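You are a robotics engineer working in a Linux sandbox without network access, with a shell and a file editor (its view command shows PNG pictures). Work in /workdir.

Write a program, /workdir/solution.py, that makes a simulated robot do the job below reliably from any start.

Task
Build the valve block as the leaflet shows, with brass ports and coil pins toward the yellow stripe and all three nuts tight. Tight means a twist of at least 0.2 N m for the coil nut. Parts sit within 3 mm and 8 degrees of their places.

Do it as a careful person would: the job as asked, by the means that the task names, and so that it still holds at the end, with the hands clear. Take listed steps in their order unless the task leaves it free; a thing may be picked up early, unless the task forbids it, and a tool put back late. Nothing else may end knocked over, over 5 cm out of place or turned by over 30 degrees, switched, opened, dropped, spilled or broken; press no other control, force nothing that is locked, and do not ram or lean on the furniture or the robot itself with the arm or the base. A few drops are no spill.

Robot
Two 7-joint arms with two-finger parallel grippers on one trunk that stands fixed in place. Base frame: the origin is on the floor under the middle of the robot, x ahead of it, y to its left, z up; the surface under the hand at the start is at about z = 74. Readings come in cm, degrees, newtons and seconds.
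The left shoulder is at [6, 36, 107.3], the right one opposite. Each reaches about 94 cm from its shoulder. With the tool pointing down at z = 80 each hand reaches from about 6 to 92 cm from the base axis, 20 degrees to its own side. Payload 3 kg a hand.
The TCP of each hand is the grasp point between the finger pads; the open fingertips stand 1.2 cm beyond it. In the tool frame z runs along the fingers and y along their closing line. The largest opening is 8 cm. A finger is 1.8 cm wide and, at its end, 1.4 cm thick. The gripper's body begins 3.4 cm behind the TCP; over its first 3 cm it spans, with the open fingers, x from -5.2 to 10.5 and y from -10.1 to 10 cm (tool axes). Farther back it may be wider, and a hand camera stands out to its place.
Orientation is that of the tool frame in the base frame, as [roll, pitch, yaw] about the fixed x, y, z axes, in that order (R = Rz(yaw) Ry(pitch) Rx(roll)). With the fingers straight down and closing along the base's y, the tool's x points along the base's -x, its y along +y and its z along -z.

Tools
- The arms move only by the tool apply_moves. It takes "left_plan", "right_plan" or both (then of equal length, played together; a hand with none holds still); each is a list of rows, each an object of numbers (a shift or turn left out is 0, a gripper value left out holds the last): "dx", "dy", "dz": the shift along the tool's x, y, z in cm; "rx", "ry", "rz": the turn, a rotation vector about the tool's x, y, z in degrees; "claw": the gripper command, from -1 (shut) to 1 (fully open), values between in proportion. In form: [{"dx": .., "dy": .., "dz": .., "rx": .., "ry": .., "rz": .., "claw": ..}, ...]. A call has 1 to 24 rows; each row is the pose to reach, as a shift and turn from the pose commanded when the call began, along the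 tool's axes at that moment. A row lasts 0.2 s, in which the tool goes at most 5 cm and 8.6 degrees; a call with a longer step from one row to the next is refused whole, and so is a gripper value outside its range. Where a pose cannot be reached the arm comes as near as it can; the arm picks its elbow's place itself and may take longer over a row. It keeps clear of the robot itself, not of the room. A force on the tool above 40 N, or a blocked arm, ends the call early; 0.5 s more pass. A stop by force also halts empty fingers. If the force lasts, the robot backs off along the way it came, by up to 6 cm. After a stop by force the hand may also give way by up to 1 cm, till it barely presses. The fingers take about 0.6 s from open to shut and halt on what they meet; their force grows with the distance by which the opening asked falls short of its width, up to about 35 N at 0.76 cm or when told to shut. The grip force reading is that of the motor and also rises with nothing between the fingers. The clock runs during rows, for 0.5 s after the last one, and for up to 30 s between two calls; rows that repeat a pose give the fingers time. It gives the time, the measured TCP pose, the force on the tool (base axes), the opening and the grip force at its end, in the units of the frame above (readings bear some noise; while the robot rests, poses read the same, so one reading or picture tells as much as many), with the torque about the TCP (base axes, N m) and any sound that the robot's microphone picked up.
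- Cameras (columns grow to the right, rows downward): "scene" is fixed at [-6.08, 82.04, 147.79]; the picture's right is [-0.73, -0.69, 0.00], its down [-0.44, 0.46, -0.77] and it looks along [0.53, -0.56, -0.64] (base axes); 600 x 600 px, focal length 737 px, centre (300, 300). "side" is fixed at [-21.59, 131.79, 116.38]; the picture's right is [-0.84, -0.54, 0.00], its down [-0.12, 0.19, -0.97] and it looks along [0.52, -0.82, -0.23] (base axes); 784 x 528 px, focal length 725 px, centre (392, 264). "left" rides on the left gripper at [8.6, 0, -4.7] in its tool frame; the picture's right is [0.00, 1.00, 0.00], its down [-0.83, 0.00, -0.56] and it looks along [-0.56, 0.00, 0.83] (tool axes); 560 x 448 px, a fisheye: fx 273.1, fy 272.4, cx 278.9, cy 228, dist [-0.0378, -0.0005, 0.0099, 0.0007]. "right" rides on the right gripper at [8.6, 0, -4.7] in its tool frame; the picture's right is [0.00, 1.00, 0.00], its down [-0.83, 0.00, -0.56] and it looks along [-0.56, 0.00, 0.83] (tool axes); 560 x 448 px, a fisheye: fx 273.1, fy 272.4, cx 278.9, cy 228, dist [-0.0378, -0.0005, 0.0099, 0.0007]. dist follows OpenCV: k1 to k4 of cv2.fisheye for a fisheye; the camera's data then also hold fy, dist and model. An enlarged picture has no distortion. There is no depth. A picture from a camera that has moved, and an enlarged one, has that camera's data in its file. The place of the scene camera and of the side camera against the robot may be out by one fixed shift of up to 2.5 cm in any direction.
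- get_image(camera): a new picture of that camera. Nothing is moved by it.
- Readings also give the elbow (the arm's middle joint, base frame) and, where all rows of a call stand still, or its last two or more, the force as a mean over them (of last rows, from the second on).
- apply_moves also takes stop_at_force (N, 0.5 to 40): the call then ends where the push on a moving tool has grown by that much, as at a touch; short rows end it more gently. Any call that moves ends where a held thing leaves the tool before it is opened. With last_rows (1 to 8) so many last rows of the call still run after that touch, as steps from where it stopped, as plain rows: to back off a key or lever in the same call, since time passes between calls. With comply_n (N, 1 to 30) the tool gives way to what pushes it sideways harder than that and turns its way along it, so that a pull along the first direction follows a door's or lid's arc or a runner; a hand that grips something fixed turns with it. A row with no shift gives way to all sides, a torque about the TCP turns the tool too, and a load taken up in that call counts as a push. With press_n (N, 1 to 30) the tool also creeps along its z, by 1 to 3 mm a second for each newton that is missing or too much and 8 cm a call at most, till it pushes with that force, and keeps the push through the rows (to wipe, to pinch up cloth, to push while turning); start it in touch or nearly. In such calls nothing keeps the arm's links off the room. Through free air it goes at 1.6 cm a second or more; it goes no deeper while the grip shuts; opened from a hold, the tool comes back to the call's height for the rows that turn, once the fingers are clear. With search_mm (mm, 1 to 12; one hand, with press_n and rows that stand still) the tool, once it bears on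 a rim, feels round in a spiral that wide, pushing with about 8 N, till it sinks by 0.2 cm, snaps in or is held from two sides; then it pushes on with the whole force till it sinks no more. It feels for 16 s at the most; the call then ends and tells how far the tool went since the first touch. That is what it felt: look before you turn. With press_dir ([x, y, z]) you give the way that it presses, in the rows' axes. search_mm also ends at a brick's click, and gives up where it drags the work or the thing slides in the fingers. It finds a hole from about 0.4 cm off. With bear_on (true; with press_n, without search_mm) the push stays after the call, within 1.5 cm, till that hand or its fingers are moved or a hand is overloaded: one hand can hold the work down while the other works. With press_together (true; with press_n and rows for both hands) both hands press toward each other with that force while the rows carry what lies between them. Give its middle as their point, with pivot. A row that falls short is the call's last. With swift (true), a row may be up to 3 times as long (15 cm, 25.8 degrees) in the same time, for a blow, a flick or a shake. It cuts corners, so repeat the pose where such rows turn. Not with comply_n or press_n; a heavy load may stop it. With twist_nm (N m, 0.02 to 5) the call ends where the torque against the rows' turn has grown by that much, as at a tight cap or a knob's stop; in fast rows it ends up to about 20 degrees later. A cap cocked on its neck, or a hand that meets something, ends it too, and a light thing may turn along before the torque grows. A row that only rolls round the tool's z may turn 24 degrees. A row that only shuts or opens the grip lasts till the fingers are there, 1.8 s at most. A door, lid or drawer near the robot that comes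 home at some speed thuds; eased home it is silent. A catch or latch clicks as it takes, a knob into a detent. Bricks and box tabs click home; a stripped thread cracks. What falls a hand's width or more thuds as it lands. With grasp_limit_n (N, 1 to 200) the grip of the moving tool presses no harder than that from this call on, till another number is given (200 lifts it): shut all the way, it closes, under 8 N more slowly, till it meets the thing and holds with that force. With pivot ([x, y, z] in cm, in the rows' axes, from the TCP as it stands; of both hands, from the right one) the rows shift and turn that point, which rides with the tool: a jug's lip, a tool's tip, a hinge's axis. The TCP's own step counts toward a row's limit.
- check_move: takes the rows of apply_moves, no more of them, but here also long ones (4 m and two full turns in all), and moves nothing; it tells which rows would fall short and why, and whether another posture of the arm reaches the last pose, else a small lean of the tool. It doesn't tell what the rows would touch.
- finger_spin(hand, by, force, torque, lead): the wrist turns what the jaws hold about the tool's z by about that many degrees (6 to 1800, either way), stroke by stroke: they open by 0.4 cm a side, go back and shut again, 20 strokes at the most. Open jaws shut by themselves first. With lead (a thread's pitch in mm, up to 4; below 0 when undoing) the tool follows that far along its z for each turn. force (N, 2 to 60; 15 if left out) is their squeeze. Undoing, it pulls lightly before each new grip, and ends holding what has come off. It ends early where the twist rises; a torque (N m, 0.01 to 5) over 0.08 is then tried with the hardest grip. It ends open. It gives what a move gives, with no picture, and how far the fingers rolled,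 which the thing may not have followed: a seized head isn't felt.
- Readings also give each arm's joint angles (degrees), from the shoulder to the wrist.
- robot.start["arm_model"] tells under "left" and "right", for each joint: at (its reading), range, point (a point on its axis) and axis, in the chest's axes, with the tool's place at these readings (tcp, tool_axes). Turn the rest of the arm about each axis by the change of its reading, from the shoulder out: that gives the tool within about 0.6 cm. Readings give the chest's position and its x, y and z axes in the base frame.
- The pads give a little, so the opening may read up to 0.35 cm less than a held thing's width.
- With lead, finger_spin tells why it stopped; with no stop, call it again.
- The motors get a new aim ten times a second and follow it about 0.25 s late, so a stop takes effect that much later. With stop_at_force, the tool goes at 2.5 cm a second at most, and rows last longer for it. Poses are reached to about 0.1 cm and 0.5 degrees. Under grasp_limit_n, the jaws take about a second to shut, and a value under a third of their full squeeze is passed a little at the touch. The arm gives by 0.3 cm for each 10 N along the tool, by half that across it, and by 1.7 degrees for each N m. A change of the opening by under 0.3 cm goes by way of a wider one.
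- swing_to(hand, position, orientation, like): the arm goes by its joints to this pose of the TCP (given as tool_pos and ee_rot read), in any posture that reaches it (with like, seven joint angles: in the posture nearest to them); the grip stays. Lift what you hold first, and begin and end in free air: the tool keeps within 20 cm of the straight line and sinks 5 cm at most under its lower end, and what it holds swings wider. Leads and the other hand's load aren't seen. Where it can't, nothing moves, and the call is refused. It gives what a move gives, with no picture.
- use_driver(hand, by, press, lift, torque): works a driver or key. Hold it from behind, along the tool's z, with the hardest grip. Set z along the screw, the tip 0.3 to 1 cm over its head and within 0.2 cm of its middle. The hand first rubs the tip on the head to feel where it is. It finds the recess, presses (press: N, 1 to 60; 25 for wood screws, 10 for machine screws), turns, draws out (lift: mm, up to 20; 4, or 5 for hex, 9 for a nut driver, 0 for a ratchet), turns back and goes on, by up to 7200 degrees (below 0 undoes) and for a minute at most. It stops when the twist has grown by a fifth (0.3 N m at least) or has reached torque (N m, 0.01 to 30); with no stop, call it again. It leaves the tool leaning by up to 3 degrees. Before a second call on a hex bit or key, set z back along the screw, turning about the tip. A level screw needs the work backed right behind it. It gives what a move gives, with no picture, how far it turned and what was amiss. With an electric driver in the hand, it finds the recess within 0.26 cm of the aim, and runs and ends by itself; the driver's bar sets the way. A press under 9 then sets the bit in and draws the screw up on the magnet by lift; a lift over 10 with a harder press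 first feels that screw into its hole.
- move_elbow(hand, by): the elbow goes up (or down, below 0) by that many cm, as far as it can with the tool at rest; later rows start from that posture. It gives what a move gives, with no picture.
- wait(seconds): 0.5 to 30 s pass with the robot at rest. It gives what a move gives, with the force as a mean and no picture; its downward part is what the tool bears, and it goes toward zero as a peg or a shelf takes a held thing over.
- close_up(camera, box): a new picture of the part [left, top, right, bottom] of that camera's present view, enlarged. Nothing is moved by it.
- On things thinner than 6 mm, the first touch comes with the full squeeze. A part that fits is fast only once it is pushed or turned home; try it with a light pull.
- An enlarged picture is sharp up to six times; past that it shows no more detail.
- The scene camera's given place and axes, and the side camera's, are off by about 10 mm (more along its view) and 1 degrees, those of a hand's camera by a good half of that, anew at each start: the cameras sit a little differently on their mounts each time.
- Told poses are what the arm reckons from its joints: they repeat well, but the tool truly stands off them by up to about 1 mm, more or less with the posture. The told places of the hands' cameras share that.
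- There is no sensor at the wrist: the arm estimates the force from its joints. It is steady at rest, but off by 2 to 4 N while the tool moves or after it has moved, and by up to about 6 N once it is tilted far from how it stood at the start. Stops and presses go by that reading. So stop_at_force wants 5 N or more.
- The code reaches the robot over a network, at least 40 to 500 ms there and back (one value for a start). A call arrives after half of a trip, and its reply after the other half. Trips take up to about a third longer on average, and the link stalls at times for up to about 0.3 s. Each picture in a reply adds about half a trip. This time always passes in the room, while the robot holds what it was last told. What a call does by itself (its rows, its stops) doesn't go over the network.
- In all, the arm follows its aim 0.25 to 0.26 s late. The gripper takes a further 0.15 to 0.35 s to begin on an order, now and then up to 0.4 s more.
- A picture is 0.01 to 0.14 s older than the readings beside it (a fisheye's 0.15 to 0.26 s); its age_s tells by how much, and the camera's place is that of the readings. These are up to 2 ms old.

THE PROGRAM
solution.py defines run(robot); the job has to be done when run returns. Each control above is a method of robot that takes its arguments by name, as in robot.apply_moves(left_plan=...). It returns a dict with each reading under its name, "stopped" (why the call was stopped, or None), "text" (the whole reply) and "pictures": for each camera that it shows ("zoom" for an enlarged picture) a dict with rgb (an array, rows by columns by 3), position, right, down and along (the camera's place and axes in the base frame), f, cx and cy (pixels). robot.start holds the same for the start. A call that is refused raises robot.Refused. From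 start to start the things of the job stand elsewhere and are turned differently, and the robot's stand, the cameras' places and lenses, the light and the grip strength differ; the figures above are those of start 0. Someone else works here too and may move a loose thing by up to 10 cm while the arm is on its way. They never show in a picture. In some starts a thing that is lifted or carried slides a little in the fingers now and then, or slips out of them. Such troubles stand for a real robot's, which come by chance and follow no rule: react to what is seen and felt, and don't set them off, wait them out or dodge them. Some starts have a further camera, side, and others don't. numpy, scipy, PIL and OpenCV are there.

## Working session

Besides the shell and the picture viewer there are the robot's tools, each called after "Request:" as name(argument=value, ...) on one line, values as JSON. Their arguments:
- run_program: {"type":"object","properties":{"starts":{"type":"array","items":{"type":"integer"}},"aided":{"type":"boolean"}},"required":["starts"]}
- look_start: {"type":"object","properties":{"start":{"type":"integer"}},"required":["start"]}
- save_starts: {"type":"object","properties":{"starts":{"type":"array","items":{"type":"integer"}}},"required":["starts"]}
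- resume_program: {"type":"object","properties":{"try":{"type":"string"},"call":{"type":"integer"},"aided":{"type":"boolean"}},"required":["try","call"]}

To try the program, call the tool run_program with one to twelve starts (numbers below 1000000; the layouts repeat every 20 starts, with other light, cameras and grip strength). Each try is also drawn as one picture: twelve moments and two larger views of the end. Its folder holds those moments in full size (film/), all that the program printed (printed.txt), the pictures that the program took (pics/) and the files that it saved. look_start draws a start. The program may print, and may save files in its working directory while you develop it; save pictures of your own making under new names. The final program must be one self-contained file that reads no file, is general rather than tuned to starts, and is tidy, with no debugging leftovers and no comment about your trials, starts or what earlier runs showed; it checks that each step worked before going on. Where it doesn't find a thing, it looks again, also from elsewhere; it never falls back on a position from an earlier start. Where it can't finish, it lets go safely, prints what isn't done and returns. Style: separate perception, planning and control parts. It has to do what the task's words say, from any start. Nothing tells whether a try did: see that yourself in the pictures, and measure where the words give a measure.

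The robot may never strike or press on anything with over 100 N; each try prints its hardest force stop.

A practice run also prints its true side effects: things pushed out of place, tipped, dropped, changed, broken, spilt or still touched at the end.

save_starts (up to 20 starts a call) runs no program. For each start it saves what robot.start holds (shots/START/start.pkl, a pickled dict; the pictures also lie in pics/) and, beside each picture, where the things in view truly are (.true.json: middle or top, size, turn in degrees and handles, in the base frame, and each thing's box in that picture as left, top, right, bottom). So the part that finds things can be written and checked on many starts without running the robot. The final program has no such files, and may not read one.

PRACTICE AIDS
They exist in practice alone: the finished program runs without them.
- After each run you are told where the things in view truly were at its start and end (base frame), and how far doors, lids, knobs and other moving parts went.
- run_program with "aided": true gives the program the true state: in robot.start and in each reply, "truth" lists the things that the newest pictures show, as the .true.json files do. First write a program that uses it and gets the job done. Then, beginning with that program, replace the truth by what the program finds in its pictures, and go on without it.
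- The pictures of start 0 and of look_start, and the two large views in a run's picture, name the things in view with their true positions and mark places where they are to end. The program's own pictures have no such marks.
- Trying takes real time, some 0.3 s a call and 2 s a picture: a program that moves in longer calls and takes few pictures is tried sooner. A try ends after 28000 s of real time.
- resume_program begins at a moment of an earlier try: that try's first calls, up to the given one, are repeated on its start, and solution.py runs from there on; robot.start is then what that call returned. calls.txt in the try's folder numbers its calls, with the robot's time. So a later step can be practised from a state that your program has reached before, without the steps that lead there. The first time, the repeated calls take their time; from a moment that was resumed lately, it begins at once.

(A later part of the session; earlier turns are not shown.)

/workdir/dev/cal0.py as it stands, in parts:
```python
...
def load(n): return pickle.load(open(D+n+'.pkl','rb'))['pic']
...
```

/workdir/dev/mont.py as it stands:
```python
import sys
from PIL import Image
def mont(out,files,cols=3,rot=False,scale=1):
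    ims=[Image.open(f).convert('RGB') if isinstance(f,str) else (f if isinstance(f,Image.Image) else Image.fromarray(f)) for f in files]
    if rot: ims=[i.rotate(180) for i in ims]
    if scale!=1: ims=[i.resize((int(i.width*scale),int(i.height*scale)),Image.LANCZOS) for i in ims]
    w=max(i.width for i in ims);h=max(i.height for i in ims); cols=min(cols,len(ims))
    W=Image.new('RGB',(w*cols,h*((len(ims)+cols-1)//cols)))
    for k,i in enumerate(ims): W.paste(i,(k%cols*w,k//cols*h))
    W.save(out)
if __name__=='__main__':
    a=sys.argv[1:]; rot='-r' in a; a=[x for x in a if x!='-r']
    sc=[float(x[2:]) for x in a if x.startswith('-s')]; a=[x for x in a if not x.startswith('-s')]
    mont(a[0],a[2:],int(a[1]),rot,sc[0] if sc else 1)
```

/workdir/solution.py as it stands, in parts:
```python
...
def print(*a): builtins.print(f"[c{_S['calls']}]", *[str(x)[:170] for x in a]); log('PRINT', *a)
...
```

```bash
cd /workdir/runs/016_start21 && ls | head -20; ls pics | wc -l; grep -v fit_edges log.txt | cut -c1-260 | sed -n 1,110p
```

```text
calls.txt
film
film.png
log.txt
pics
printed.txt
solution.py
v1.jpg
v1.pkl
v10.jpg
v10.pkl
v100.jpg
v100.pkl
v101.jpg
v101.pkl
v102.jpg
v102.pkl
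v103.jpg
v103.pkl
v104.jpg
308
[12s c7 p2] change_posture left [-19.29 -21.71  -0.02 138.22  -4.1   74.87 -17.88] -> None [-17.9 -21.7  -1.4 138.3  -4.5  74.9 -17.7]
[18s c11 p3] change_posture right [ 33.35   2.61   0.11 112.11   8.39  78.01  30.82] -> None [ 18.4   2.8  15.5 111.9   7.7  78.1  31.3]
[26s c17 p6] find_leaflet -> [ 68.9  22.5  74.    0.    0.  -89. ] 
[26s c17 p6] find_fixtures -> None [ 41.86  18.45  74.     0.     0.   -39.6 ]
[39s c19 p6] change_posture right [ 56.16  31.69   0.07 103.23   6.77  46.18  74.88] -> None [ 55.6  31.9   0.7 102.8   6.5  46.7  74.9]
[54s c26 p8] change_posture right [ 53.17  24.6    0.07 113.95   6.    38.27 -52.99] -> None [ 53.4  24.6  -0.2 113.9   6.4  38.3 -53.3]
[67s c32 p10] change_posture right [  56.31   24.77   -0.25  122.69  -13.86   13.16 -157.54] -> None [  55.3   24.7    0.7  122.6  -15.1   13.4 -156.7]
[68s c34 p11] calibrate -> ([ 0.09 -0.21  0.75 -0.22 -0.3   0.28], agree 0.78 [ 41.73  18.91  73.99   0.     0.   -38.95]) 
[80s c37 p11] change_posture right [  4.84 -12.95   0.01 129.43   1.29  78.48   4.44] -> None [  4.3 -12.9   0.5 129.2   1.3  78.8   4.3]
[109s c49 p16] calibrate -> ([0.27 0.01 0.6  0.41 0.05 0.09], agree 0.74 [ 41.79  18.97  74.01   0.     0.   -38.91]) 
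[109s c49 p16] find_leaflet -> [ 68.9  22.5  74.    0.    0.  -90. ] 
[109s c49 p16] find_parts -> None (seal plate@[  44.69   33.24   75.4    -0.     -0.   -111.6 ], seal plate@[  46.9   39.    75.4   -0.    -0.  -111.6], seal plate@[  49.1    44.75   75.4    -0.     -0.   -111.6 ], blue body@[  55.54   35.88   74.     -0.     
[109s c49 p16] read_leaflet -> (blue body, red body, yellow body) 
[109s c49 p16] transfer  seal plate 0 -> (seal plate@[  46.9   39.    75.4   -0.    -0.  -111.6], (1.09, left, 90, 0, 0, 4.40), None) 
[137s c51 p16] change_posture left [ -6.25   5.27   0.   159.15  -0.01  15.58 -27.87] -> None [ -6.8   5.2   0.5 159.2   0.6  15.7 -28.4]
[143s c55 p17] lower left 76.54 -> 0.00 at [44.06 40.24 76.52] 158.8 F [ 1.4 -0.2  0.9] T 0.06 w 4.41 g 0.0
[145s c56 p17] take  seal plate@[  47.01   39.11   75.39   -0.     -0.   -111.08] (1.09, left, 90, 0, 0, 4.40) -> None 
[145s c57 p18] sight_in_hand -> [  -3.27    0.06    1.2  -127.21  127.21   -0.16] 
[156s c61 p18] change_posture left [ 26.84  -8.39   0.   167.46  -0.01  20.93  77.9 ] -> None [ 23.1  -8.5   4.3 167.4   1.7  21.2  76.5]
[157s c64 p20] sight_in_hand -> [  -3.29    0.04    1.2   127.13 -127.13   -0.33] 
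[169s c68 p20] lower left 78.57 0.30 -> 0.00 at [36.1  20.75 78.52] -128.8 F [ 1.8 -1.   0. ] T 0.08 w 2.68 g 37.4
[174s c72 p22] sight_on_post   seal plate 0 -> [-0.03  0.02  0.01  0.    0.    0.24] 
[174s c72 p22] fit  seal plate 0 -> None 
[174s c72 p22] transfer  seal plate 1 -> (seal plate@[  44.69   33.24   75.4    -0.     -0.   -111.6 ], (1.10, left, 90, 0, 0, 4.40), None) 
[184s c75 p22] change_posture left [  2.57   2.6    0.   163.4   -0.02  14.01 -19.06] -> None [  3.4   2.6  -0.8 163.4   1.   14.2 -19.9]
[190s c79 p23] lower left 76.53 -> 0.00 at [41.81 34.48 76.53] 158.9 F [ 1.8 -0.6  0.6] T 0.05 w 4.38 g 0.0
[193s c80 p23] take  seal plate@[  44.78   33.31   75.38   -0.     -0.   -111.06] (1.10, left, 90, 0, 0, 4.40) -> None 
[193s c81 p24] sight_in_hand -> [  -3.29    0.02    1.17 -127.15  127.15   -0.3 ] 
[204s c85 p24] change_posture left [ 28.65  -0.81   0.   157.91  -0.01  22.89  79.67] -> None [  6.2  -0.9  22.7 158.    0.8  22.8  79.1]
[205s c88 p26] sight_in_hand -> [  -3.39    0.04    1.21 -127.25  127.25   -0.06] 
[215s c91 p26] lower left 78.57 0.30 -> 0.00 at [40.38 17.17 78.54] -129.1 F [ 0.3 -0.5  0.2] T 0.08 w 2.68 g 36.8
[220s c95 p28] sight_on_post   seal plate 1 -> [ 0.01  0.02 -0.04  0.    0.   -0.01] 
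[220s c95 p28] fit  seal plate 1 -> None 
[220s c95 p28] transfer  seal plate 2 -> (seal plate@[  49.1    44.75   75.4    -0.     -0.   -111.6 ], (1.22, left, 90, 0, 0, 4.40), None) 
[233s c100 p29] lower left 76.53 -> 0.00 at [46.24 45.97 76.54] 158.6 F [ 0.3 -0.4  0.9] T 0.11 w 4.38 g 0.0
[235s c101 p29] take  seal plate@[  49.25   44.87   75.38   -0.     -0.   -111.14] (1.22, left, 90, 0, 0, 4.40) -> None 
[235s c102 p30] sight_in_hand -> [  -3.26    0.09    1.16  127.21 -127.21   -0.15] 
[245s c105 p30] change_posture left [ 30.03   6.2    0.   147.94  -0.01  25.86  80.9 ] -> None [ 27.5   6.2   2.4 148.   -0.3  25.9  80.7]
[246s c108 p32] sight_in_hand -> [  -3.39    0.05    1.23  127.15 -127.15   -0.29] 
[256s c111 p32] lower left 78.57 0.30 -> 0.00 at [44.55 13.64 78.61] -129.0 F [-0.1 -2.2  0.2] T 0.09 w 2.68 g 36.8
[261s c115 p34] sight_on_post   seal plate 2 -> [-0.04  0.02 -0.01  0.    0.    0.96] 
[261s c115 p34] fit  seal plate 2 -> None 
[261s c115 p34] transfer  blue body 0 -> (blue body@[  55.54   35.88   74.     -0.     -0.   -175.2 ], (0.07, left, 90, 0, 0, 4.40), None) 
[277s c121 p35] lower left 76.37 -> 0.00 at [55.65 36.82 76.42] 96.2 F [0.5 0.  0.4] T 0.07 w 4.38 g 0.0
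[279s c122 p35] take  blue body@[  55.69   35.86   73.97   -0.     -0.   -173.91] (0.07, left, 90, 0, 0, 4.40) -> None 
[279s c123 p36] sight_in_hand -> [  -1.      0.01    2.45 -127.08  127.08   -0.43] 
[288s c127 p38] sight_in_hand -> [  -1.07    0.04    2.45 -127.27  127.27   -0.03] 
[297s c129 p38] lower left 79.70 0.30 -> 0.00 at [37.48 22.39 79.77] -129.1 F [ 1.  -0.5  0.9] T 0.11 w 2.75 g 37.4
[301s c133 p40] sight_on_post   blue body 0 -> [-0.02  0.02 -0.08  0.    0.    0.37] 
[301s c133 p40] fit  blue body 0 -> None 
[301s c133 p40] transfer  red body 1 -> (red body@[51.08 56.41 74.    0.    0.   27.6 ], (0.59, left, 270, 0, 0, 4.40), None) 
[311s c135 p40] change_posture left [-23.16  18.     0.   137.99  -0.01  24.01 -85.58] -> None [-22.5  17.9  -0.7 138.1   0.4  24.  -85.8]
[318s c139 p41] lower left 76.36 -> 0.00 at [51.77 55.6  76.39] 117.7 F [ 0.3 -0.4  1.3] T 0.09 w 4.44 g 0.1
[320s c140 p41] take  red body@[51.26 56.49 73.96  0.    0.   27.4 ] (0.59, left, 270, 0, 0, 4.40) -> None 
[320s c141 p42] sight_in_hand -> [   0.98    0.01    2.41 -127.21 -127.21    0.16] 
[331s c145 p42] change_posture left [  25.67   -2.55    0.    157.02   -0.01   25.53 -103.5 ] -> None [  20.3   -2.5    5.6  156.9    0.8   26.  -104.1]
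[332s c148 p44] sight_in_hand -> [  0.95  -0.01   2.42 127.06 127.06   0.49] 
[344s c152 p44] lower left 79.68 0.30 -> 0.00 at [41.69 18.81 79.73] 50.8 F [ 0.8 -0.5 -0.8] T -0.03 w 2.75 g 37.2
[348s c156 p46] sight_on_post   red body 1 -> [ 0.01 -0.03 -0.06  0.    0.    0.19] 
[348s c156 p46] fit  red body 1 -> None 
[348s c156 p46] transfer  yellow body 2 -> (yellow body@[57.13 19.77 74.    0.    0.   80.4 ], (0.53, left, 270, 0, 0, 4.40), None) 
[361s c160 p47] lower left 76.36 -> 0.00 at [58.37 19.67 76.36] 172.2 F [0.2 0.  0.2] T 0.04 w 4.44 g 0.1
[363s c161 p47] take  yellow body@[57.39 19.85 73.96  0.    0.   82.  ] (0.53, left, 270, 0, 0, 4.40) -> None 
[363s c162 p48] sight_in_hand -> [   0.96    0.06    2.38 -127.2  -127.2     0.17] 
[372s c166 p50] sight_in_hand -> [  0.95  -0.03   2.44 127.08 127.08   0.44] 
[378s c168 p50] STOPPED stopped in row 7 (left hand): the force on the tool changed by as much as was asked; the commanded pose now lies on the row's line, as far along as the tool got
[378s c168 p50] lower left 79.69 0.30 -> 4.76 at [46.02 15.3  84.45] 50.6 F [ 0.1 -1.8  0.7] T 0.09 w 2.75 g 37.0
[378s c168 p50] PRINT Station 3: the yellow body caught on its way down the post.
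[394s c175 p52] change_posture left [-19.29 -21.71  -0.02 138.22  -4.1   74.87 -17.88] -> None [-18.5 -22.   -1.  138.5  -4.3  74.8 -17.8]
[400s c179 p53] change_posture right [ 27.65  10.6    0.04 101.26   3.29  82.8   11.88] -> None [ 24.2  10.7   3.8 101.1   2.6  82.9  12.3]
[408s c185 p56] find_leaflet -> [ 68.9  22.5  74.    0.    0.  -90. ] 
[408s c185 p56] find_fixtures -> None [ 41.58  18.67  74.     0.     0.   -39.08]
[408s c185 p56] find_parts -> None (coil@[ 37.58 -15.59  74.     0.     0.   123.6 ], coil@[  64.29  -26.47   74.     -0.     -0.   -128.4 ], coil@[ 28.13  -6.43  74.     0.     0.   172.8 ], nut@[38.6   4.93 74.    0.    0.    0.  ], nut@[43.95  6.29 74.    0
[433s c187 p56] change_posture left [ 14.23  21.52   0.   138.97   0.36  20.05  13.89] -> None [ 14.   21.6   0.1 138.9   0.1  20.2  13.9]
[437s c189 p56] lower left 76.45 0.30 -> 0.00 at [52.98 24.12 76.51] 179.9 F [ 1.3 -0.6  1. ] T -0.02 w 2.75 g 37.3
[442s c191 p56] set_down  left [52.   24.   74.    0.    0.   90.02] -> None 
[442s c191 p56] recover  -> None 
[445s c194 p58] sight_on_post   yellow body 2 -> None 
[445s c194 p58] transfer  yellow body 2 -> (yellow body@[52.   24.   74.    0.    0.   90.02], (0.94, left, 90, 0, 0, 4.40), None) 
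[458s c197 p58] change_posture left [  14.36   16.81    0.    140.04   -0.01   23.15 -165.64] -> None [  14.8   16.7   -0.4  140.2    0.3   23.2 -165.5]
[465s c201 p59] lower left 76.36 -> 0.00 at [52.84 24.18 76.34] 0.3 F [-0.4 -2.2  2.9] T 0.04 w 4.33 g 0.0
[467s c202 p59] take  yellow body@[51.88 24.16 73.96  0.    0.   90.08] (0.94, left, 90, 0, 0, 4.40) -> None 
[467s c203 p60] sight_in_hand -> [  -1.02   -0.04    2.39  127.13 -127.13   -0.33] 
[480s c208 p62] sight_in_hand -> [  -1.07    0.04    2.44  127.22 -127.22   -0.13] 
[489s c212 p62] STOPPED stopped in row 7 (left hand): the force on the tool changed by as much as was asked; the commanded pose now lies on the row's line, as far along as the tool got
[489s c212 p62] lower left 79.69 0.30 -> 4.82 at [46.18 15.32 84.51] -129.1 F [ 0.  -0.6 -0.1] T 0.03 w 2.75 g 37.2
[489s c212 p62] PRINT Station 3: the yellow body caught on its way down the post.
[495s c215 p62] change_posture left [ 17.65 -18.7    0.   135.06   0.69  78.62   2.4 ] -> None [ 17.4 -19.    0.3 135.3   0.6  78.5   2.3]
[501s c219 p63] change_posture left [ -5.65 -39.02   0.01 154.65   2.04  59.71 -21.64] -> None [ -5.3 -39.4  -0.1 154.8   1.6  59.8 -21.3]
[514s c227 p66] change_posture right [  9.32 -25.15  20.08 142.65   5.91  57.6   39.91] -> None [  9.6 -25.1  19.8 142.5   5.8  57.8  40. ]
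[519s c231 p68] find_leaflet -> [ 68.9  22.5  74.    0.    0.  -90. ] 
[519s c231 p68] find_fixtures -> None [ 41.75  18.86  74.     0.     0.   -39.18]
[519s c231 p68] find_parts -> None (coil@[ 37.66 -15.64  74.     0.     0.   123.6 ], coil@[  28.2    -6.27   74.     -0.     -0.   -176.4 ], coil@[  64.31  -26.44   74.     -0.     -0.   -128.4 ], nut@[38.7   5.04 74.    0.    0.    0.  ], nut@[44.03  6.4  74
[545s c233 p68] lower left 76.46 0.30 -> 0.00 at [53.01 23.88 76.49] 179.8 F [ 0.8  0.2 -0.1] T 0.03 w 2.75 g 37.2
[550s c235 p68] set_down  left [ 54.    24.    74.     0.     0.   -89.98] -> None 
[550s c235 p68] recover  -> None 
[555s c237 p68] change_posture left [ 26.03   5.74   0.   146.72  -0.01  27.55  76.83] -> None [ 21.1   5.7   4.7 146.7  -1.3  27.7  77.8]
[556s c240 p70] sight_on_post   yellow body 2 -> None 
[556s c240 p70] transfer  yellow body 2 -> (yellow body@[ 54.    24.    74.     0.     0.   -89.98], (1.81, right, 270, 0, 0, 4.40), None) 
[566s c243 p70] change_posture left [-19.29 -21.71  -0.02 138.22  -4.1   74.87 -17.88] -> None [-18.3 -21.7  -0.9 138.1  -4.4  75.1 -17.5]
[578s c248 p70] change_posture right [  51.9    56.79    0.     67.19    0.01   56.02 -128.1 ] -> None [  51.2   57.     1.2   66.7   -1.4   56.5 -127.3]
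[585s c252 p71] lower right 76.36 -> 0.00 at [52.92 23.86 76.26] 0.0 F [-1.2  0.1  0.1] T 0.21 w 4.42 g 0.1
[587s c253 p71] take  yellow body@[ 53.92  23.83  73.96  -0.    -0.   -90.08] (1.81, right, 270, 0, 0, 4.40) -> None 
[587s c254 p72] sight_in_hand -> [   0.95    0.01    2.33 -127.23 -127.23    0.12] 
[596s c257 p72] change_posture right [  52.08   31.85   -0.    103.96    0.01   44.19 -178.86] -> None [  49.6   32.     2.7  103.7   -2.1   44.6 -177.4]
[597s c260 p74] sight_in_hand -> [  0.91   0.     2.35 127.01 127.01   0.6 ] 
[608s c264 p74] lower right 79.66 0.30 -> 0.00 at [45.91 15.29 79.66] 50.3 F [-0.7 -0.2 -1.1] T 0.12 w 2.75 g 37.1
[613s c268 p76] sight_on_post   yellow body 2 -> [ 0.04 -0.   -0.2   0.    0.   -0.15] 
[613s c268 p76] PRINT Station 3: the yellow body is not on its seat.
[627s c272 p76] change_posture right [ 33.35   2.61   0.11 112.11   8.39  78.01  30.82] -> None [ 35.7   2.5  -2.2 112.1   8.5  78.   30.8]
```

```bash
cd /workdir/runs/016_start21 && grep -v 'fit_edges\|find_leaflet' log.txt | cut -c1-200 | sed -n '107,$p' | grep -v 'change_posture' | head -120
```

```text
[658s c293 p82] find_fixtures -> None [ 41.68  18.71  73.99   0.     0.   -39.19]
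[658s c293 p82] find_parts -> None (coil@[ 37.66 -15.61  74.     0.     0.   127.2 ], coil@[  64.36  -26.47   74.     -0.     -0.   -128.4 ], coil@[  28.29   -6.26   74.     -0.     -0.   -180.  ], nu
[658s c293 p82] recover  -> None 
[681s c299 p84] sight_on_post   yellow body 2 -> [-0.02  0.02 -0.15  0.    0.   -0.33] 
[681s c299 p84] fit  yellow body 2 -> None 
[681s c299 p84] transfer  coil 0 -> (coil@[  64.36  -26.47   74.     -0.     -0.   -128.4 ], (0.58, right, 270, 0, 0, 4.40), None) 
[696s c304 p84] STOPPED stopped in row 19 (right hand): the arm was blocked (forearm on something outside); the commanded pose is now the measured one
[696s c304 p84] PRINT Station 1: the right arm stopped: stopped in row 19 (right hand): the arm was blocked (forearm on something outside); the commanded pose is now the measured one.
[726s c322 p90] find_fixtures -> None [ 41.64  18.68  74.     0.     0.   -39.2 ]
[726s c322 p90] find_parts -> None (coil@[ 37.62 -15.75  74.     0.     0.   127.2 ], coil@[  64.25  -26.65   74.     -0.     -0.   -128.4 ], coil@[  28.13   -6.39   74.     -0.     -0.   -180.  ], nu
[726s c322 p90] recover  -> None 
[746s c328 p92] sight_on_post   coil 0 -> None 
[746s c328 p92] transfer  coil 0 -> (coil@[  64.25  -26.65   74.     -0.     -0.   -128.4 ], (0.61, right, 90, 0, 0, 4.40), None) 
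[765s c336 p93] lower right 76.20 -> 0.00 at [ 64.26 -26.4   76.27] 144.0 F [-0.2 -1.1 -0.1] T 0.07 w 4.37 g 0.1
[767s c337 p93] take  coil@[  64.29  -26.46   74.     -0.     -0.   -126.04] (0.61, right, 90, 0, 0, 4.40) -> None 
[767s c338 p94] sight_in_hand -> [  -0.08   -0.      2.22 -127.24  127.24   -0.09] 
[780s c345 p96] sight_in_hand -> [  -0.07    0.02    2.26  127.24 -127.24   -0.08] 
[790s c349 p96] lower right 81.70 0.30 -> 0.00 at [38.04 23.   81.72] -129.3 F [ 0.  -0.6 -1. ] T 0.31 w 2.75 g 36.6
[794s c353 p98] sight_on_post   coil 0 -> [-0.    0.   -0.    0.    0.    0.06] 
[794s c353 p98] fit  coil 0 -> None 
[794s c353 p98] transfer  coil 1 -> (coil@[ 37.62 -15.75  74.     0.     0.   127.2 ], (0.58, right, 270, 0, 0, 4.40), None) 
[808s c359 p99] lower right 76.19 -> 0.00 at [ 37.68 -15.54  76.21] -145.8 F [-0.7 -1.2  0.5] T 0.27 w 4.35 g 0.1
[810s c360 p99] take  coil@[ 37.65 -15.5   73.99   0.     0.   124.22] (0.58, right, 270, 0, 0, 4.40) -> None 
[810s c361 p100] sight_in_hand -> [ -0.04   0.04   2.21 127.14 127.14   0.31] 
[827s c369 p102] sight_in_hand -> [ -0.05   0.01   2.17 127.07 127.07   0.46] 
[837s c373 p102] lower right 81.58 0.30 -> 0.00 at [42.4  19.64 81.61] 50.7 F [-0.1 -2.2  0.2] T 0.3 w 2.77 g 36.7
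[841s c377 p104] sight_on_post   coil 1 -> [ 0.03 -0.   -0.04  0.    0.   -0.04] 
[841s c377 p104] fit  coil 1 -> None 
[841s c377 p104] transfer  coil 2 -> (coil@[  28.13   -6.39   74.     -0.     -0.   -180.  ], (0.74, right, 270, 0, 0, 4.40), None) 
[859s c384 p105] lower right 76.19 -> 0.00 at [28.26 -6.14 76.18] -91.1 F [-0.7  0.6  1.5] T 0.19 w 4.37 g 0.1
[860s c385 p105] take RAISED Failure('the fingers missed the coil')
[860s c385 p105] PRINT Station 3: the fingers missed the coil.
[896s c406 p111] find_fixtures -> None [ 41.72  18.85  73.97   0.     0.   -39.26]
[896s c406 p111] find_parts -> None (coil@[ 28.42 -11.61  74.     0.     0.   176.4 ], nut@[38.72  5.06 74.    0.    0.    0.  ], nut@[43.96  6.28 74.    0.    0.    0.  ], nut@[59.4  11.87 74.    0. 
[896s c406 p111] recover  -> None 
[916s c412 p113] sight_on_post   coil 2 -> None 
[916s c412 p113] transfer  coil 2 -> (coil@[ 28.42 -11.61  74.     0.     0.   176.4 ], (1.20, left, 90, 0, 0, 4.40), None) 
[936s c421 p114] lower left 76.19 -> 0.00 at [ 28.42 -11.55  76.13] 86.5 F [ 0.  -0.4 -0.7] T 0.07 w 4.42 g 0.0
[939s c422 p114] take  coil@[ 28.42 -11.56  73.99   0.     0.   176.49] (1.20, left, 90, 0, 0, 4.40) -> None 
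[939s c423 p115] sight_in_hand -> [  -0.      0.02    2.16 -127.14  127.14   -0.31] 
[953s c430 p117] sight_in_hand -> [  -0.03    0.07    2.2  -127.14  127.14   -0.3 ] 
[962s c434 p117] STOPPED stopped in row 7 (left hand): the force on the tool changed by as much as was asked; the commanded pose now lies on the row's line, as far along as the tool got
[962s c434 p117] lower left 81.63 0.30 -> 2.60 at [46.71 16.11 84.23] -129.5 F [0.3 1.5 0.5] T -0.09 w 2.77 g 37.0
[962s c434 p117] PRINT Station 3: the coil caught on its way down the post.
[991s c453 p123] find_fixtures -> None [ 41.73  18.84  73.98   0.     0.   -39.16]
[991s c453 p123] find_parts -> None (coil@[  45.84   38.11   74.     -0.     -0.   -123.6 ], nut@[38.63  4.92 74.    0.    0.    0.  ], nut@[43.83  6.25 74.    0.    0.    0.  ], nut@[59.42 11.78 74. 
[1008s c455 p123] lower left 76.20 0.30 -> 0.00 at [53.01 24.08 76.18] 60.0 F [ 0.2  0.3 -0.8] T 0.14 w 2.77 g 37.3
[1013s c457 p123] set_down  left [ 53.    24.    74.     0.     0.   149.84] -> None 
[1013s c457 p123] recover  -> None 
[1021s c461 p125] sight_on_post   coil 2 -> None 
[1021s c461 p125] transfer  coil 2 -> (coil@[  45.84   38.11   74.     -0.     -0.   -123.6 ], (2.06, left, 90, 0, 0, 4.40), None) 
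[1030s c465 p126] PRINT Station 3: the coil is not where it was.
[1062s c484 p132] find_fixtures -> None [ 41.75  18.84  73.99   0.     0.   -38.93]
[1062s c484 p132] find_parts -> None (coil@[ 52.93  23.86  74.     0.     0.   147.6 ], nut@[38.63  4.92 74.    0.    0.    0.  ], nut@[44.    6.24 74.    0.    0.    0.  ], nut@[59.55 11.79 74.    0.
[1062s c484 p132] recover  -> None 
[1082s c490 p134] sight_on_post   coil 2 -> None 
[1082s c490 p134] transfer  coil 2 -> (coil@[ 52.93  23.86  74.     0.     0.   147.6 ], (2.38, right, 90, 0, 0, 4.40), None) 
[1112s c502 p135] lower right 76.19 -> 0.00 at [52.99 24.02 76.17] 60.3 F [-0.6 -0.9 -1.1] T 0.22 w 4.46 g 0.1
[1115s c503 p135] take  coil@[ 53.    24.05  73.99   0.     0.   150.43] (2.38, right, 90, 0, 0, 4.40) -> None 
[1115s c504 p136] sight_in_hand -> [   0.04   -0.01    2.19  127.13 -127.13   -0.32] 
[1131s c512 p138] sight_in_hand -> [   0.08    0.01    2.23  127.14 -127.14   -0.31] 
[1141s c516 p138] lower right 81.66 0.30 -> 0.00 at [46.64 16.1  81.63] -129.1 F [-1.7 -0.2 -0.1] T 0.03 w 2.77 g 36.6
[1145s c520 p140] sight_on_post   coil 2 -> [-0.01  0.01 -0.    0.    0.    0.23] 
[1145s c520 p140] fit  coil 2 -> None 
[1145s c520 p140] transfer  nut 0 -> (nut@[59.55 11.79 74.    0.    0.    0.  ], (0.82, left, 0, 0, 0, 4.40), None) 
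[1167s c529 p141] lower left 75.50 -> 0.00 at [59.71 12.09 75.48] 175.0 F [1.6 1.3 1.1] T 0.14 w 4.37 g 0.2
[1169s c530 p141] take  nut@[59.74 12.1  74.    0.    0.   -5.04] (0.82, left, 0, 0, 0, 4.40) -> None 
[1169s c531 p142] sight_in_hand -> [ -0.26   0.03   1.6    0.   179.74   0.  ] 
[1176s c535 p144] sight_in_hand -> [  -0.08    0.01    1.53    0.   -179.38   -0.  ] 
[1185s c539 p144] STOPPED stopped in row 9 (left hand): the force on the tool changed by as much as was asked; the commanded pose now lies on the row's line, as far along as the tool got
[1185s c539 p144] lower left 83.94 0.06 -> 0.48 at [38.18 23.1  84.42] 141.4 F [ 0.2  1.6 -1.3] T 0.08 w 2.48 g 37.1
[1205s c545 p144] roll left 170.00 -> None at [38.08 23.16 84.37] 33.0 F [ 2.  -0.9  1.2] T 0.09 w 2.5 g 36.8
[1208s c546 p144] roll left -170.00 -> None at [38.01 23.21 84.38] -156.8 F [1.4 0.4 0.1] T -0.01 w 3.61 g 0.0
[1213s c548 p144] roll left 170.00 -> None at [38.06 23.18 84.24] 33.1 F [ 2.4 -1.4 -2.5] T 0.0 w 2.5 g 36.8
[1217s c549 p144] roll left -170.00 -> None at [38.01 23.2  84.33] -156.8 F [ 0.8 -0.8  0.4] T 0.06 w 3.6 g 0.2
[1222s c551 p144] roll left 170.00 -> None at [38.05 23.2  84.16] 33.3 F [ 2.1  0.9 -3.4] T -0.06 w 2.48 g 36.9
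[1226s c552 p144] roll left -170.00 -> None at [38.02 23.18 84.35] -156.6 F [ 1.2 -0.6 -0.1] T 0.03 w 3.57 g 0.0
[1232s c554 p144] roll left 170.00 -> None at [38.06 23.18 84.11] 33.3 F [ 2.   0.4 -2.2] T -0.04 w 2.52 g 37.0
[1235s c555 p144] roll left -170.00 -> None at [38.   23.16 84.23] -156.4 F [2.8 0.  2. ] T 0.05 w 3.61 g 0.1
[1240s c557 p144] roll left 170.00 -> None at [38.03 23.19 84.03] 33.2 F [ 2. -1.  0.] T -0.07 w 2.5 g 36.8
[1244s c558 p144] roll left -170.00 -> None at [38.05 23.22 84.18] -156.4 F [0.2 0.9 0.3] T 0.11 w 3.6 g 0.1
[1250s c560 p144] roll left 170.00 -> None at [38.   23.2  83.95] 33.2 F [ 0.9  0.3 -0.9] T 0.09 w 2.48 g 36.7
[1254s c561 p144] roll left -170.00 -> None at [38.   23.15 84.03] -156.8 F [ 1.2 -0.6  0.9] T 0.12 w 3.57 g 0.1
[1259s c563 p144] roll left 170.00 -> None at [38.06 23.22 83.86] 33.1 F [ 3.5  0.4 -2.7] T 0.11 w 2.52 g 36.8
[1262s c564 p144] roll left -170.00 -> None at [37.99 23.15 84.09] -156.9 F [ 0.3 -1.2  1.7] T -0.05 w 3.61 g 0.1
[1266s c566 p144] roll left 46.00 -> None at [38.   23.18 83.97] 157.1 F [1.5 0.  1.3] T -0.01 w 2.49 g 37.4
[1269s c567 p144] roll left -46.00 -> None at [38.   23.2  83.89] -156.6 F [ 0.3 -0.2  0.7] T 0.08 w 3.58 g 0.1
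[1271s c570 p146] sight_on_post   nut 0 -> [-0.02  0.01  0.16  0.    0.    8.18] 
[1271s c570 p146] fit  nut 0 -> None 
[1271s c570 p146] transfer  nut 1 -> (nut@[44.    6.24 74.    0.    0.    0.  ], (0.77, left, 300, 0, 0, 4.40), None) 
[1286s c576 p147] lower left 75.50 -> 0.00 at [44.02  6.48 75.53] 124.5 F [1.2 0.  1.3] T 0.11 w 4.39 g 0.1
[1288s c577 p147] take  nut@[44.08  6.45 74.    0.    0.    4.68] (0.77, left, 300, 0, 0, 4.40) -> None 
[1288s c578 p148] sight_in_hand -> [  -0.21    0.04    1.6   -89.88 -155.68    0.22] 
[1295s c582 p150] sight_in_hand -> [ -0.38   0.02   1.65  89.98 155.86   0.03] 
[1305s c586 p150] STOPPED stopped in row 11 (left hand): the force on the tool changed by as much as was asked; the commanded pose now lies on the row's line, as far along as the tool got
[1305s c586 p150] lower left 84.06 0.06 -> 0.45 at [42.41 19.95 84.51] 81.3 F [ 2.4 -1.  -0.3] T 0.11 w 2.5 g 36.7
[1315s c589 p150] PRINT Station 2: the left arm stopped: it fell short.
[1318s c591 p150] recover RAISED Failure('no clear way for the arm')
[1318s c591 p150] PRINT Station 2: no clear way for the arm.
[1318s c591 p150] recover RAISED Failure('no clear way for the arm')
[1318s c591 p150] PRINT Station 2: no clear way for the arm.
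[1318s c591 p150] recover RAISED Failure('no clear way for the arm')
[1318s c591 p150] PRINT Station 2: no clear way for the arm.
[1318s c591 p150] recover RAISED Failure('no clear way for the arm')
[1318s c591 p150] PRINT Station 2: no clear way for the arm.
[1318s c591 p150] recover RAISED Failure('no clear way for the arm')
[1318s c591 p150] PRINT Station 2: no clear way for the arm.
[1318s c591 p150] recover RAISED Failure('no clear way for the arm')
[1318s c591 p150] PRINT Station 2: no clear way for the arm.
[1318s c591 p150] fit RAISED Failure('the nut could not be fitted on station 2')
[1318s c591 p150] PRINT Giving up: the nut could not be fitted on station 2.
[1318s c591 p150] Traceback (most recent call last):
  File "solution.py", line 1709, in run
    try: _run(_Spy(robot))
         ~~~~^^^^^^^^^^^^^
  File "solution.py", line 1651, in run
    job.finish()
    ~~~~~~~~~~^^
  File "solution.py", line 1642, in finish
    self.park(arm)
```

```bash
cd /workdir/runs/016_start21 && ls -l --time-style=full-iso v*.pkl | awk '{print $7, $9}' | sort | awk '{split($1,a,":"); t=a[1]*3600+a[2]*60+a[3]; if(NR>1) printf "%s:%.0f ", $2, t-p; p=t}' | sed 's/.pkl//g'; echo; ls pics | head -12; sed -n '160,170p;300,306p;585,592p' calls.txt | cut -c1-250
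```

```text
v2:3 v3:5 v4:6 v5:3 v6:3 v7:20 v8:7 v9:12 v10:6 v11:9 v12:20 v13:6 v14:6 v15:5 v16:5 v17:38 v18:9 v19:16 v20:3 v21:18 v22:2 v23:7 v24:7 v25:13 v26:3 v27:15 v28:2 v29:6 v30:10 v31:17 v32:3 v33:20 v34:2 v35:10 v36:10 v37:13 v38:3 v39:18 v40:2 v41:9 v42:7 v43:17 v44:3 v45:20 v46:2 v47:8 v48:10 v49:13 v50:3 v51:19 v52:6 v53:9 v54:9 v55:5 v56:6 v57:64 v58:3 v59:11 v60:7 v61:17 v62:4 v63:23 v64:9 v65:5 v66:7 v67:9 v68:6 v69:67 v70:3 v71:19 v72:9 v73:13 v74:3 v75:20 v76:3 v77:13 v78:8 v79:5 v80:7 v81:4 v82:8 v83:33 v84:3 v85:18 v86:4 v87:4 v88:8 v89:3 v90:10 v91:27 v92:3 v93:13 v94:9 v95:18 v96:3 v97:15 v98:2 v99:6 v100:7 v101:23 v102:3 v103:13 v104:2 v105:8 v106:12 v107:6 v108:3 v109:7 v110:4 v111:6 v112:26 v113:3 v114:12 v115:10 v116:17 v117:3 v118:14 v119:7 v120:6 v121:7 v122:4 v123:4 v124:34 v125:2 v126:5 v127:6 v128:3 v129:5 v130:3 v131:3 v132:3 v133:24 v134:2 v135:14 v136:6 v137:17 v138:3 v139:12 v140:2 v141:10 v142:5 v143:8 v144:2 v145:117 v146:2 v147:5 v148:5 v149:8 v150:3 
000_left.json
000_left.png
000_right.json
000_right.png
000_scene.json
000_scene.png
000_side.json
000_side.png
003_left.json
003_left.png
006_left.json
006_left.png
160 361.3 s apply_moves
161 363.4 s apply_moves
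162 363.9 s close_up
163 367.6 s apply_moves
164 372.2 s apply_moves
165 372.7 s get_image
166 374.0 s close_up
167 375.9 s apply_moves
168 378.4 s apply_moves
169 380.2 s apply_moves
170 385.2 s apply_moves
300 686.8 s apply_moves
301 688.4 s swing_to
302 690.0 s swing_to
303 691.2 s apply_moves
304 696.0 s apply_moves
305 700.6 s apply_moves
306 701.1 s get_image
585 1301.7 s apply_moves
586 1305.0 s apply_moves
587 1310.7 s apply_moves
588 1313.2 s apply_moves
589 1315.0 s apply_moves
590 1316.4 s apply_moves
591 1318.3 s apply_moves
```

```bash
cd /workdir/runs && for d in 0*; do echo $d $(stat -c %y $d/solution.py | cut -c12-19) $(ls -tr --time-style=full-iso -l $d/pics | sed -n 2p | awk '{print substr($7,1,8)}') $(stat -c %y $d/calls.txt | cut -c12-19) $(tail -1 $d/calls.txt); done; nproc; ps aux --sort=-%mem | head -5 | cut -c1-200
```

```text
002_start0 11:08:13 00:00:00 00:00:00 13 14.3 s check_move
003_start0 11:09:48 00:00:00 00:00:00 90 141.1 s close_up
004_start0 11:13:58 00:00:00 00:00:00 78 113.9 s apply_moves
005_start0 11:17:31 00:00:00 00:00:00 48 104.0 s apply_moves
006_start0 11:20:03 00:00:00 00:00:00 109 371.9 s apply_moves
007_start0 11:30:41 00:00:00 00:00:00 159 267.8 s apply_moves
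008_start0 11:35:10 00:00:00 00:00:00 95 142.5 s apply_moves
009_start0 11:36:06 00:00:00 00:00:00 167 268.7 s apply_moves
010_start0 11:43:04 00:00:00 00:00:00 182 284.9 s get_image
011_start13 11:49:57 00:00:00 00:00:00 255 103.3 s check_move
012_start0 11:55:41 00:00:00 00:00:00 145 253.0 s get_image
013_start0 11:59:59 00:00:00 00:00:00 172 308.0 s get_image
014_start21 12:06:08 00:00:00 00:00:00 4 5.7 s get_image
014_start25 12:06:08 00:00:00 00:00:00 44 81.4 s apply_moves
015_start21 12:07:55 00:00:00 00:00:00 38 88.2 s apply_moves
015_start22 12:09:08 00:00:00 00:00:00 38 63.6 s apply_moves
015_start26 12:07:57 00:00:00 00:00:00 41 72.1 s apply_moves
015_start29 12:09:07 00:00:00 00:00:00 42 81.1 s apply_moves
015_start32 12:07:53 00:00:00 00:00:00 40 88.4 s apply_moves
015_start33 12:09:08 00:00:00 00:00:00 42 79.4 s apply_moves
015_start35 12:09:04 00:00:00 00:00:00 40 74.6 s apply_moves
015_start37 12:07:54 00:00:00 00:00:00 37 68.9 s apply_moves
016_start21 12:45:30 00:00:00 00:00:00 591 1318.3 s apply_moves
2
USER       PID %CPU %MEM    VSZ   RSS TTY      STAT START   TIME COMMAND
root         1  0.3  0.3  65672 13136 ?        S<Ll 11:03   0:25 /process_api --firecracker-init --addr 0.0.0.0:2024 --max-ws-buffer-size 32768 --block-local-connections --log-vsock-port 5002 --contro
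agent      446  0.0  0.1   6044  5036 ?        Ss   11:03   0:00 bash /dev/fd/3
agent     3700  0.0  0.1   7112  4232 ?        R    13:13   0:00 ps aux --sort=-%mem
```

View /workdir/runs/016_start21/film.png

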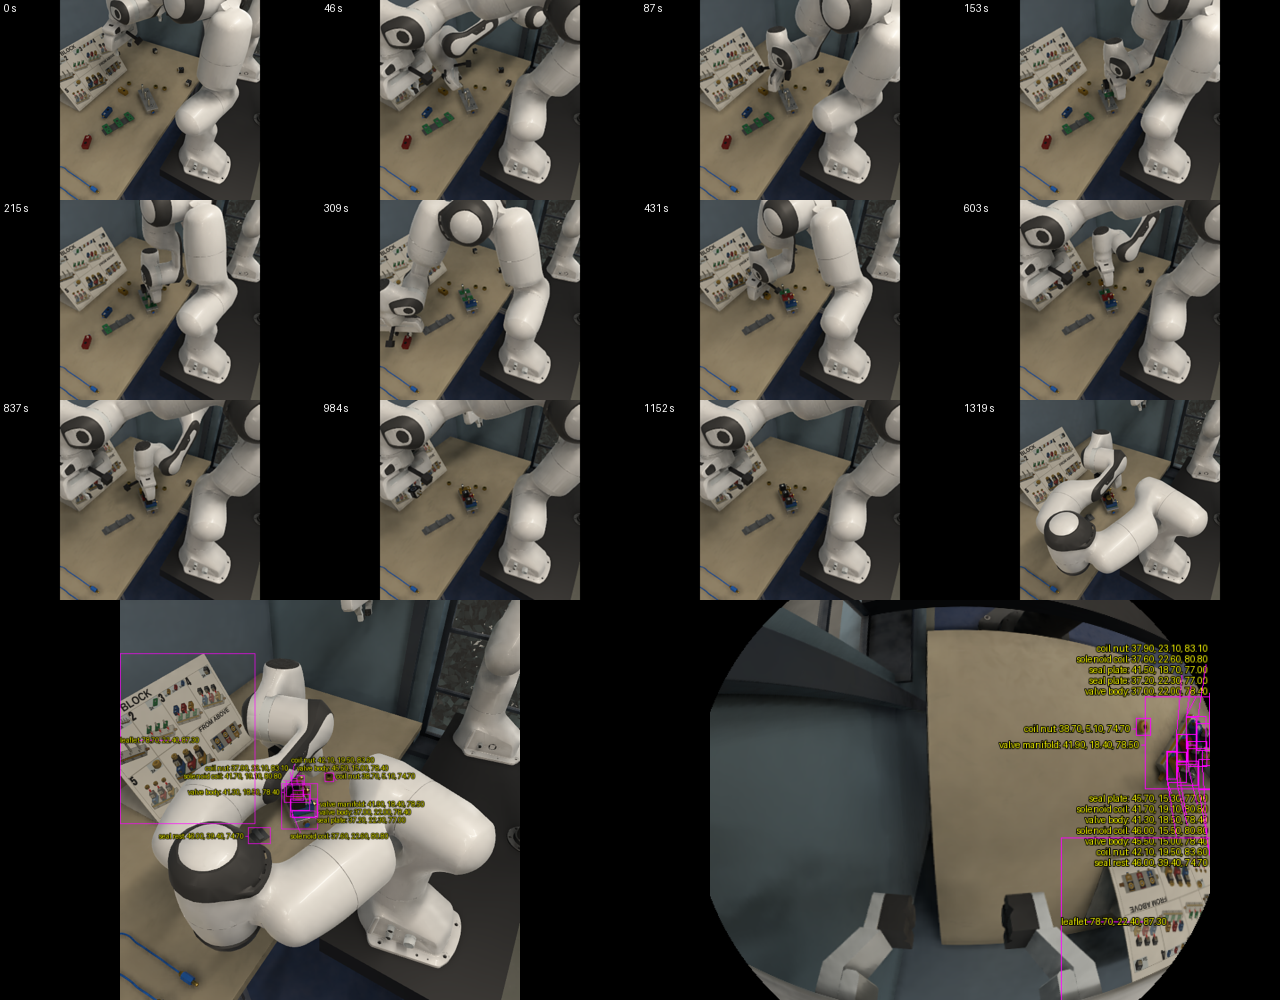

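```bash
cd /workdir/runs/016_start21 && grep 'change_posture' log.txt | cut -c1-200 | sed -n '24,36p;50,$p'; python3 - <<'E'
import pickle
s=pickle.load(open('/workdir/shots/1/start.pkl','rb'))
for k in ('left','right'):
    m=s['arm_model'][k]; print(k,m['range']); print(m['point']); print(m['axis'])
E
cat /workdir/dev/probe.py | head -30; cd /workdir; grep -l move_elbow runs/*/solution.py
```

```text
[596s c257 p72] change_posture right [  52.08   31.85   -0.    103.96    0.01   44.19 -178.86] -> None [  49.6   32.     2.7  103.7   -2.1   44.6 -177.4]
[627s c272 p76] change_posture right [ 33.35   2.61   0.11 112.11   8.39  78.01  30.82] -> None [ 35.7   2.5  -2.2 112.1   8.5  78.   30.8]
[635s c277 p77] change_posture right [  1.32 -20.39  20.09 138.9    6.19  55.79  17.26] -> None [  2.3 -20.3  19.2 138.9   5.8  55.8  17.3]
[646s c284 p79] change_posture left [ 18.82  -8.64   0.04 124.99   4.9   77.92  17.2 ] -> None [ 15.5  -8.6   3.2 124.8   5.3  78.2  16.8]
[656s c291 p81] change_posture left [-19.29 -21.71  -0.02 138.22  -4.1   74.87 -17.88] -> None [-18.8 -21.7  -0.5 138.2  -4.1  75.  -18. ]
[679s c296 p82] change_posture left [ 26.24   5.75   0.   146.71  -0.01  27.54  77.02] -> None [ 25.    5.7   1.2 146.7  -0.1  27.6  77.2]
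[690s c302 p84] change_posture left [-19.29 -21.71  -0.02 138.22  -4.1   74.87 -17.88] -> None [-17.8 -21.7  -1.5 138.2  -4.6  74.9 -17.3]
[714s c313 p87] change_posture left [ 19.14   3.83   0.11 110.58   8.54  78.21  31.55] -> None [ 13.4   4.    6.1 110.5   8.2  78.1  32. ]
[725s c320 p89] change_posture left [-19.29 -21.71  -0.02 138.22  -4.1   74.87 -17.88] -> None [-18.5 -21.8  -0.8 138.3  -4.4  74.8 -17.6]
[745s c325 p90] change_posture left [ 22.22  -9.18   0.   166.1   -0.01  23.08  73.  ] -> None [ 20.7  -9.3   1.7 166.2   0.7  22.9  72.6]
[755s c331 p92] change_posture left [-19.29 -21.71  -0.02 138.22  -4.1   74.87 -17.88] -> None [-18.6 -21.7  -0.8 138.1  -4.3  75.1 -17.7]
[778s c342 p94] change_posture right [61.48 35.12 -0.   98.44  0.01 46.44 11.14] -> None [61.8 35.2 -0.5 98.2  0.8 46.5 10.9]
[802s c355 p98] change_posture right [ 32.61   5.32  -0.   160.2    0.    14.48  -4.57] -> None [ 33.8   5.3  -1.2 160.1   0.1  14.6  -4.8]
[1050s c476 p128] change_posture left [-19.29 -21.71  -0.02 138.22  -4.1   74.87 -17.88] -> None [-18.7 -21.8  -0.6 138.1  -4.5  75.  -17.7]
[1081s c487 p132] change_posture left [ 26.02   5.76   0.   146.7   -0.01  27.55  77.07] -> None [ 24.8   5.7   1.2 146.6   0.4  27.7  76.5]
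[1092s c493 p134] change_posture left [-19.29 -21.71  -0.02 138.22  -4.1   74.87 -17.88] -> None [-18.3 -21.9  -1.1 138.5  -4.5  74.7 -17.8]
[1106s c498 p134] change_posture right [  51.89   56.62    0.     67.82    0.01   55.56 -185.7 ] -> None [  50.8   56.5    1.6   68.2   -1.3   55.3 -185.3]
[1130s c509 p136] change_posture right [ 52.05  33.47  -0.   101.37   0.01  45.16   0.94] -> None [ 51.   33.4   1.2 101.4  -0.8  45.3   1.1]
[1154s c522 p140] change_posture right [  4.84 -12.95   0.01 129.43   1.29  78.48   4.44] -> None [  4.9 -13.   -0.1 129.4   1.5  78.6   4.4]
[1161s c525 p140] change_posture left [ 24.35  29.84   0.   118.64  -0.01  31.52  24.32] -> None [ 24.1  29.9   0.3 118.6  -0.4  31.8  24.6]
[1279s c572 p146] change_posture left [ 38.08  17.94   0.   140.32  -0.01  21.75 -21.95] -> None [ 36.5  17.8   1.5 140.2  -0.7  22.1 -21.5]
left [[-164.0, 164.0], [-99.0, 99.0], [-164.0, 164.0], [6.0, 174.0], [-164.0, 164.0], [-33.0, 179.0], [-209.0, 119.0]]
[[6.0, 36.0, 0.0], [6.0, 36.0, 0.0], [-4.31, 37.26, 29.84], [3.22, 35.23, 32.53], [39.67, 26.53, 20.78], [39.67, 26.53, 20.78], [48.25, 24.59, 10.08]]
[[0.0, 0.0, -1.0], [0.1214, 0.9926, 0.0], [0.3263, -0.0399, -0.9444], [0.2452, 0.9685, 0.0438], [-0.8486, 0.1926, 0.4926], [0.2213, 0.9752, -0.0001], [0.0004, 0.0, 1.0]]
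right [[-164.0, 164.0], [-99.0, 99.0], [-164.0, 164.0], [6.0, 174.0], [-164.0, 164.0], [-33.0, 179.0], [-209.0, 119.0]]
[[6.0, -36.0, 0.0], [6.0, -36.0, 0.0], [-6.01, -38.09, 29.15], [1.25, -35.78, 32.31], [37.78, -25.45, 22.21], [37.78, -25.45, 22.21], [46.27, -23.17, 11.5]]
[[0.0, 0.0, 1.0], [-0.1714, 0.9852, 0.0], [-0.38, -0.0661, 0.9226], [-0.284, 0.9576, -0.0484], [0.8601, 0.2321, -0.4542], [-0.2611, 0.9653, -0.001], [-0.0001, -0.001, -1.0]]
import pickle,numpy as np,itertools
from scipy.spatial.transform import Rotation as Rot
np.set_printoptions(precision=1,suppress=True)
o=pickle.load(open('runs/011_start13/probe.pkl','rb'))
I=np.eye(3); Rc=Rot.from_euler('y',-34,degrees=True).as_matrix()
B={'body':((0,0,-7),(2.6,10.2,3.6),I),'box':((-3.5,0,-7.3),(1.7,1.8,2.8),I),'cam':((9.2,0,-5.65),(2.1,2.1,1.15),Rc),'wrist':((0,0,-17),(3.8,3.8,6),I),'fing':((0,0,-1.1),(.9,2.5,2.3),I)}
g=np.array([v for v in itertools.product(np.linspace(-1,1,13),repeat=3) if max(map(abs,v))==1])
for s in o:
    best=[]
    for (a,(ca,ha,Ra)),(b,(cb,hb,Rb)) in itertools.product(B.items(),B.items()):
        P=((g*ha)@Ra.T+ca)@s['L'][1].T+s['L'][0]
        Q=((P-s['R'][0])@s['R'][1]-cb)@Rb
        best.append((round(float(np.linalg.norm(np.maximum(abs(Q)-hb,0),axis=1).min()),1),a,b))
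    print(s['key'],'dy',round(s['L'][0][1]-s['R'][0][1],1),sorted(best)[:2],'' if 'other arm' in s['t'] else s['t'][30:100])
print('---')
import sys; sys.path.insert(0,'dev')
from base import down
for yaw in (60,70,83.8,90,100,110,120,131.7,143.4,150):
    s=dict(L=(np.array([41.82,6.54,83.67]),Rot.from_euler('xyz',[180,0,yaw],degrees=True).as_matrix()),R=(np.array([54.53,3.48,76.78]),down(93.4,-22)))
    best=[]
    for (a,(ca,ha,Ra)),(b,(cb,hb,Rb)) in itertools.product(B.items(),B.items()):
        P=((g*ha)@Ra.T+ca)@s['L'][1].T+s['L'][0]
        Q=((P-s['R'][0])@s['R'][1]-cb)@Rb
        best.append((round(float(np.linalg.norm(np.maximum(abs(Q)-hb,0),axis=1).min()),1),a,b))
    print(yaw,sorted(best)[:3])
```

```bash
cd /workdir; ls shots/*/pics | grep -c side; ls shots/1/pics; python3 dev/mont.py -s0.8 /tmp/m.png 2 shots/0/pics/000_side.png shots/1/pics/000_side.png shots/1/pics/000_right.png shots/13/pics/000_right.png
```

```text
60
000_left.json
000_left.png
000_left.true.json
000_right.json
000_right.png
000_right.true.json
000_scene.json
000_scene.png
000_scene.true.json
000_side.json
000_side.png
000_side.true.json
```

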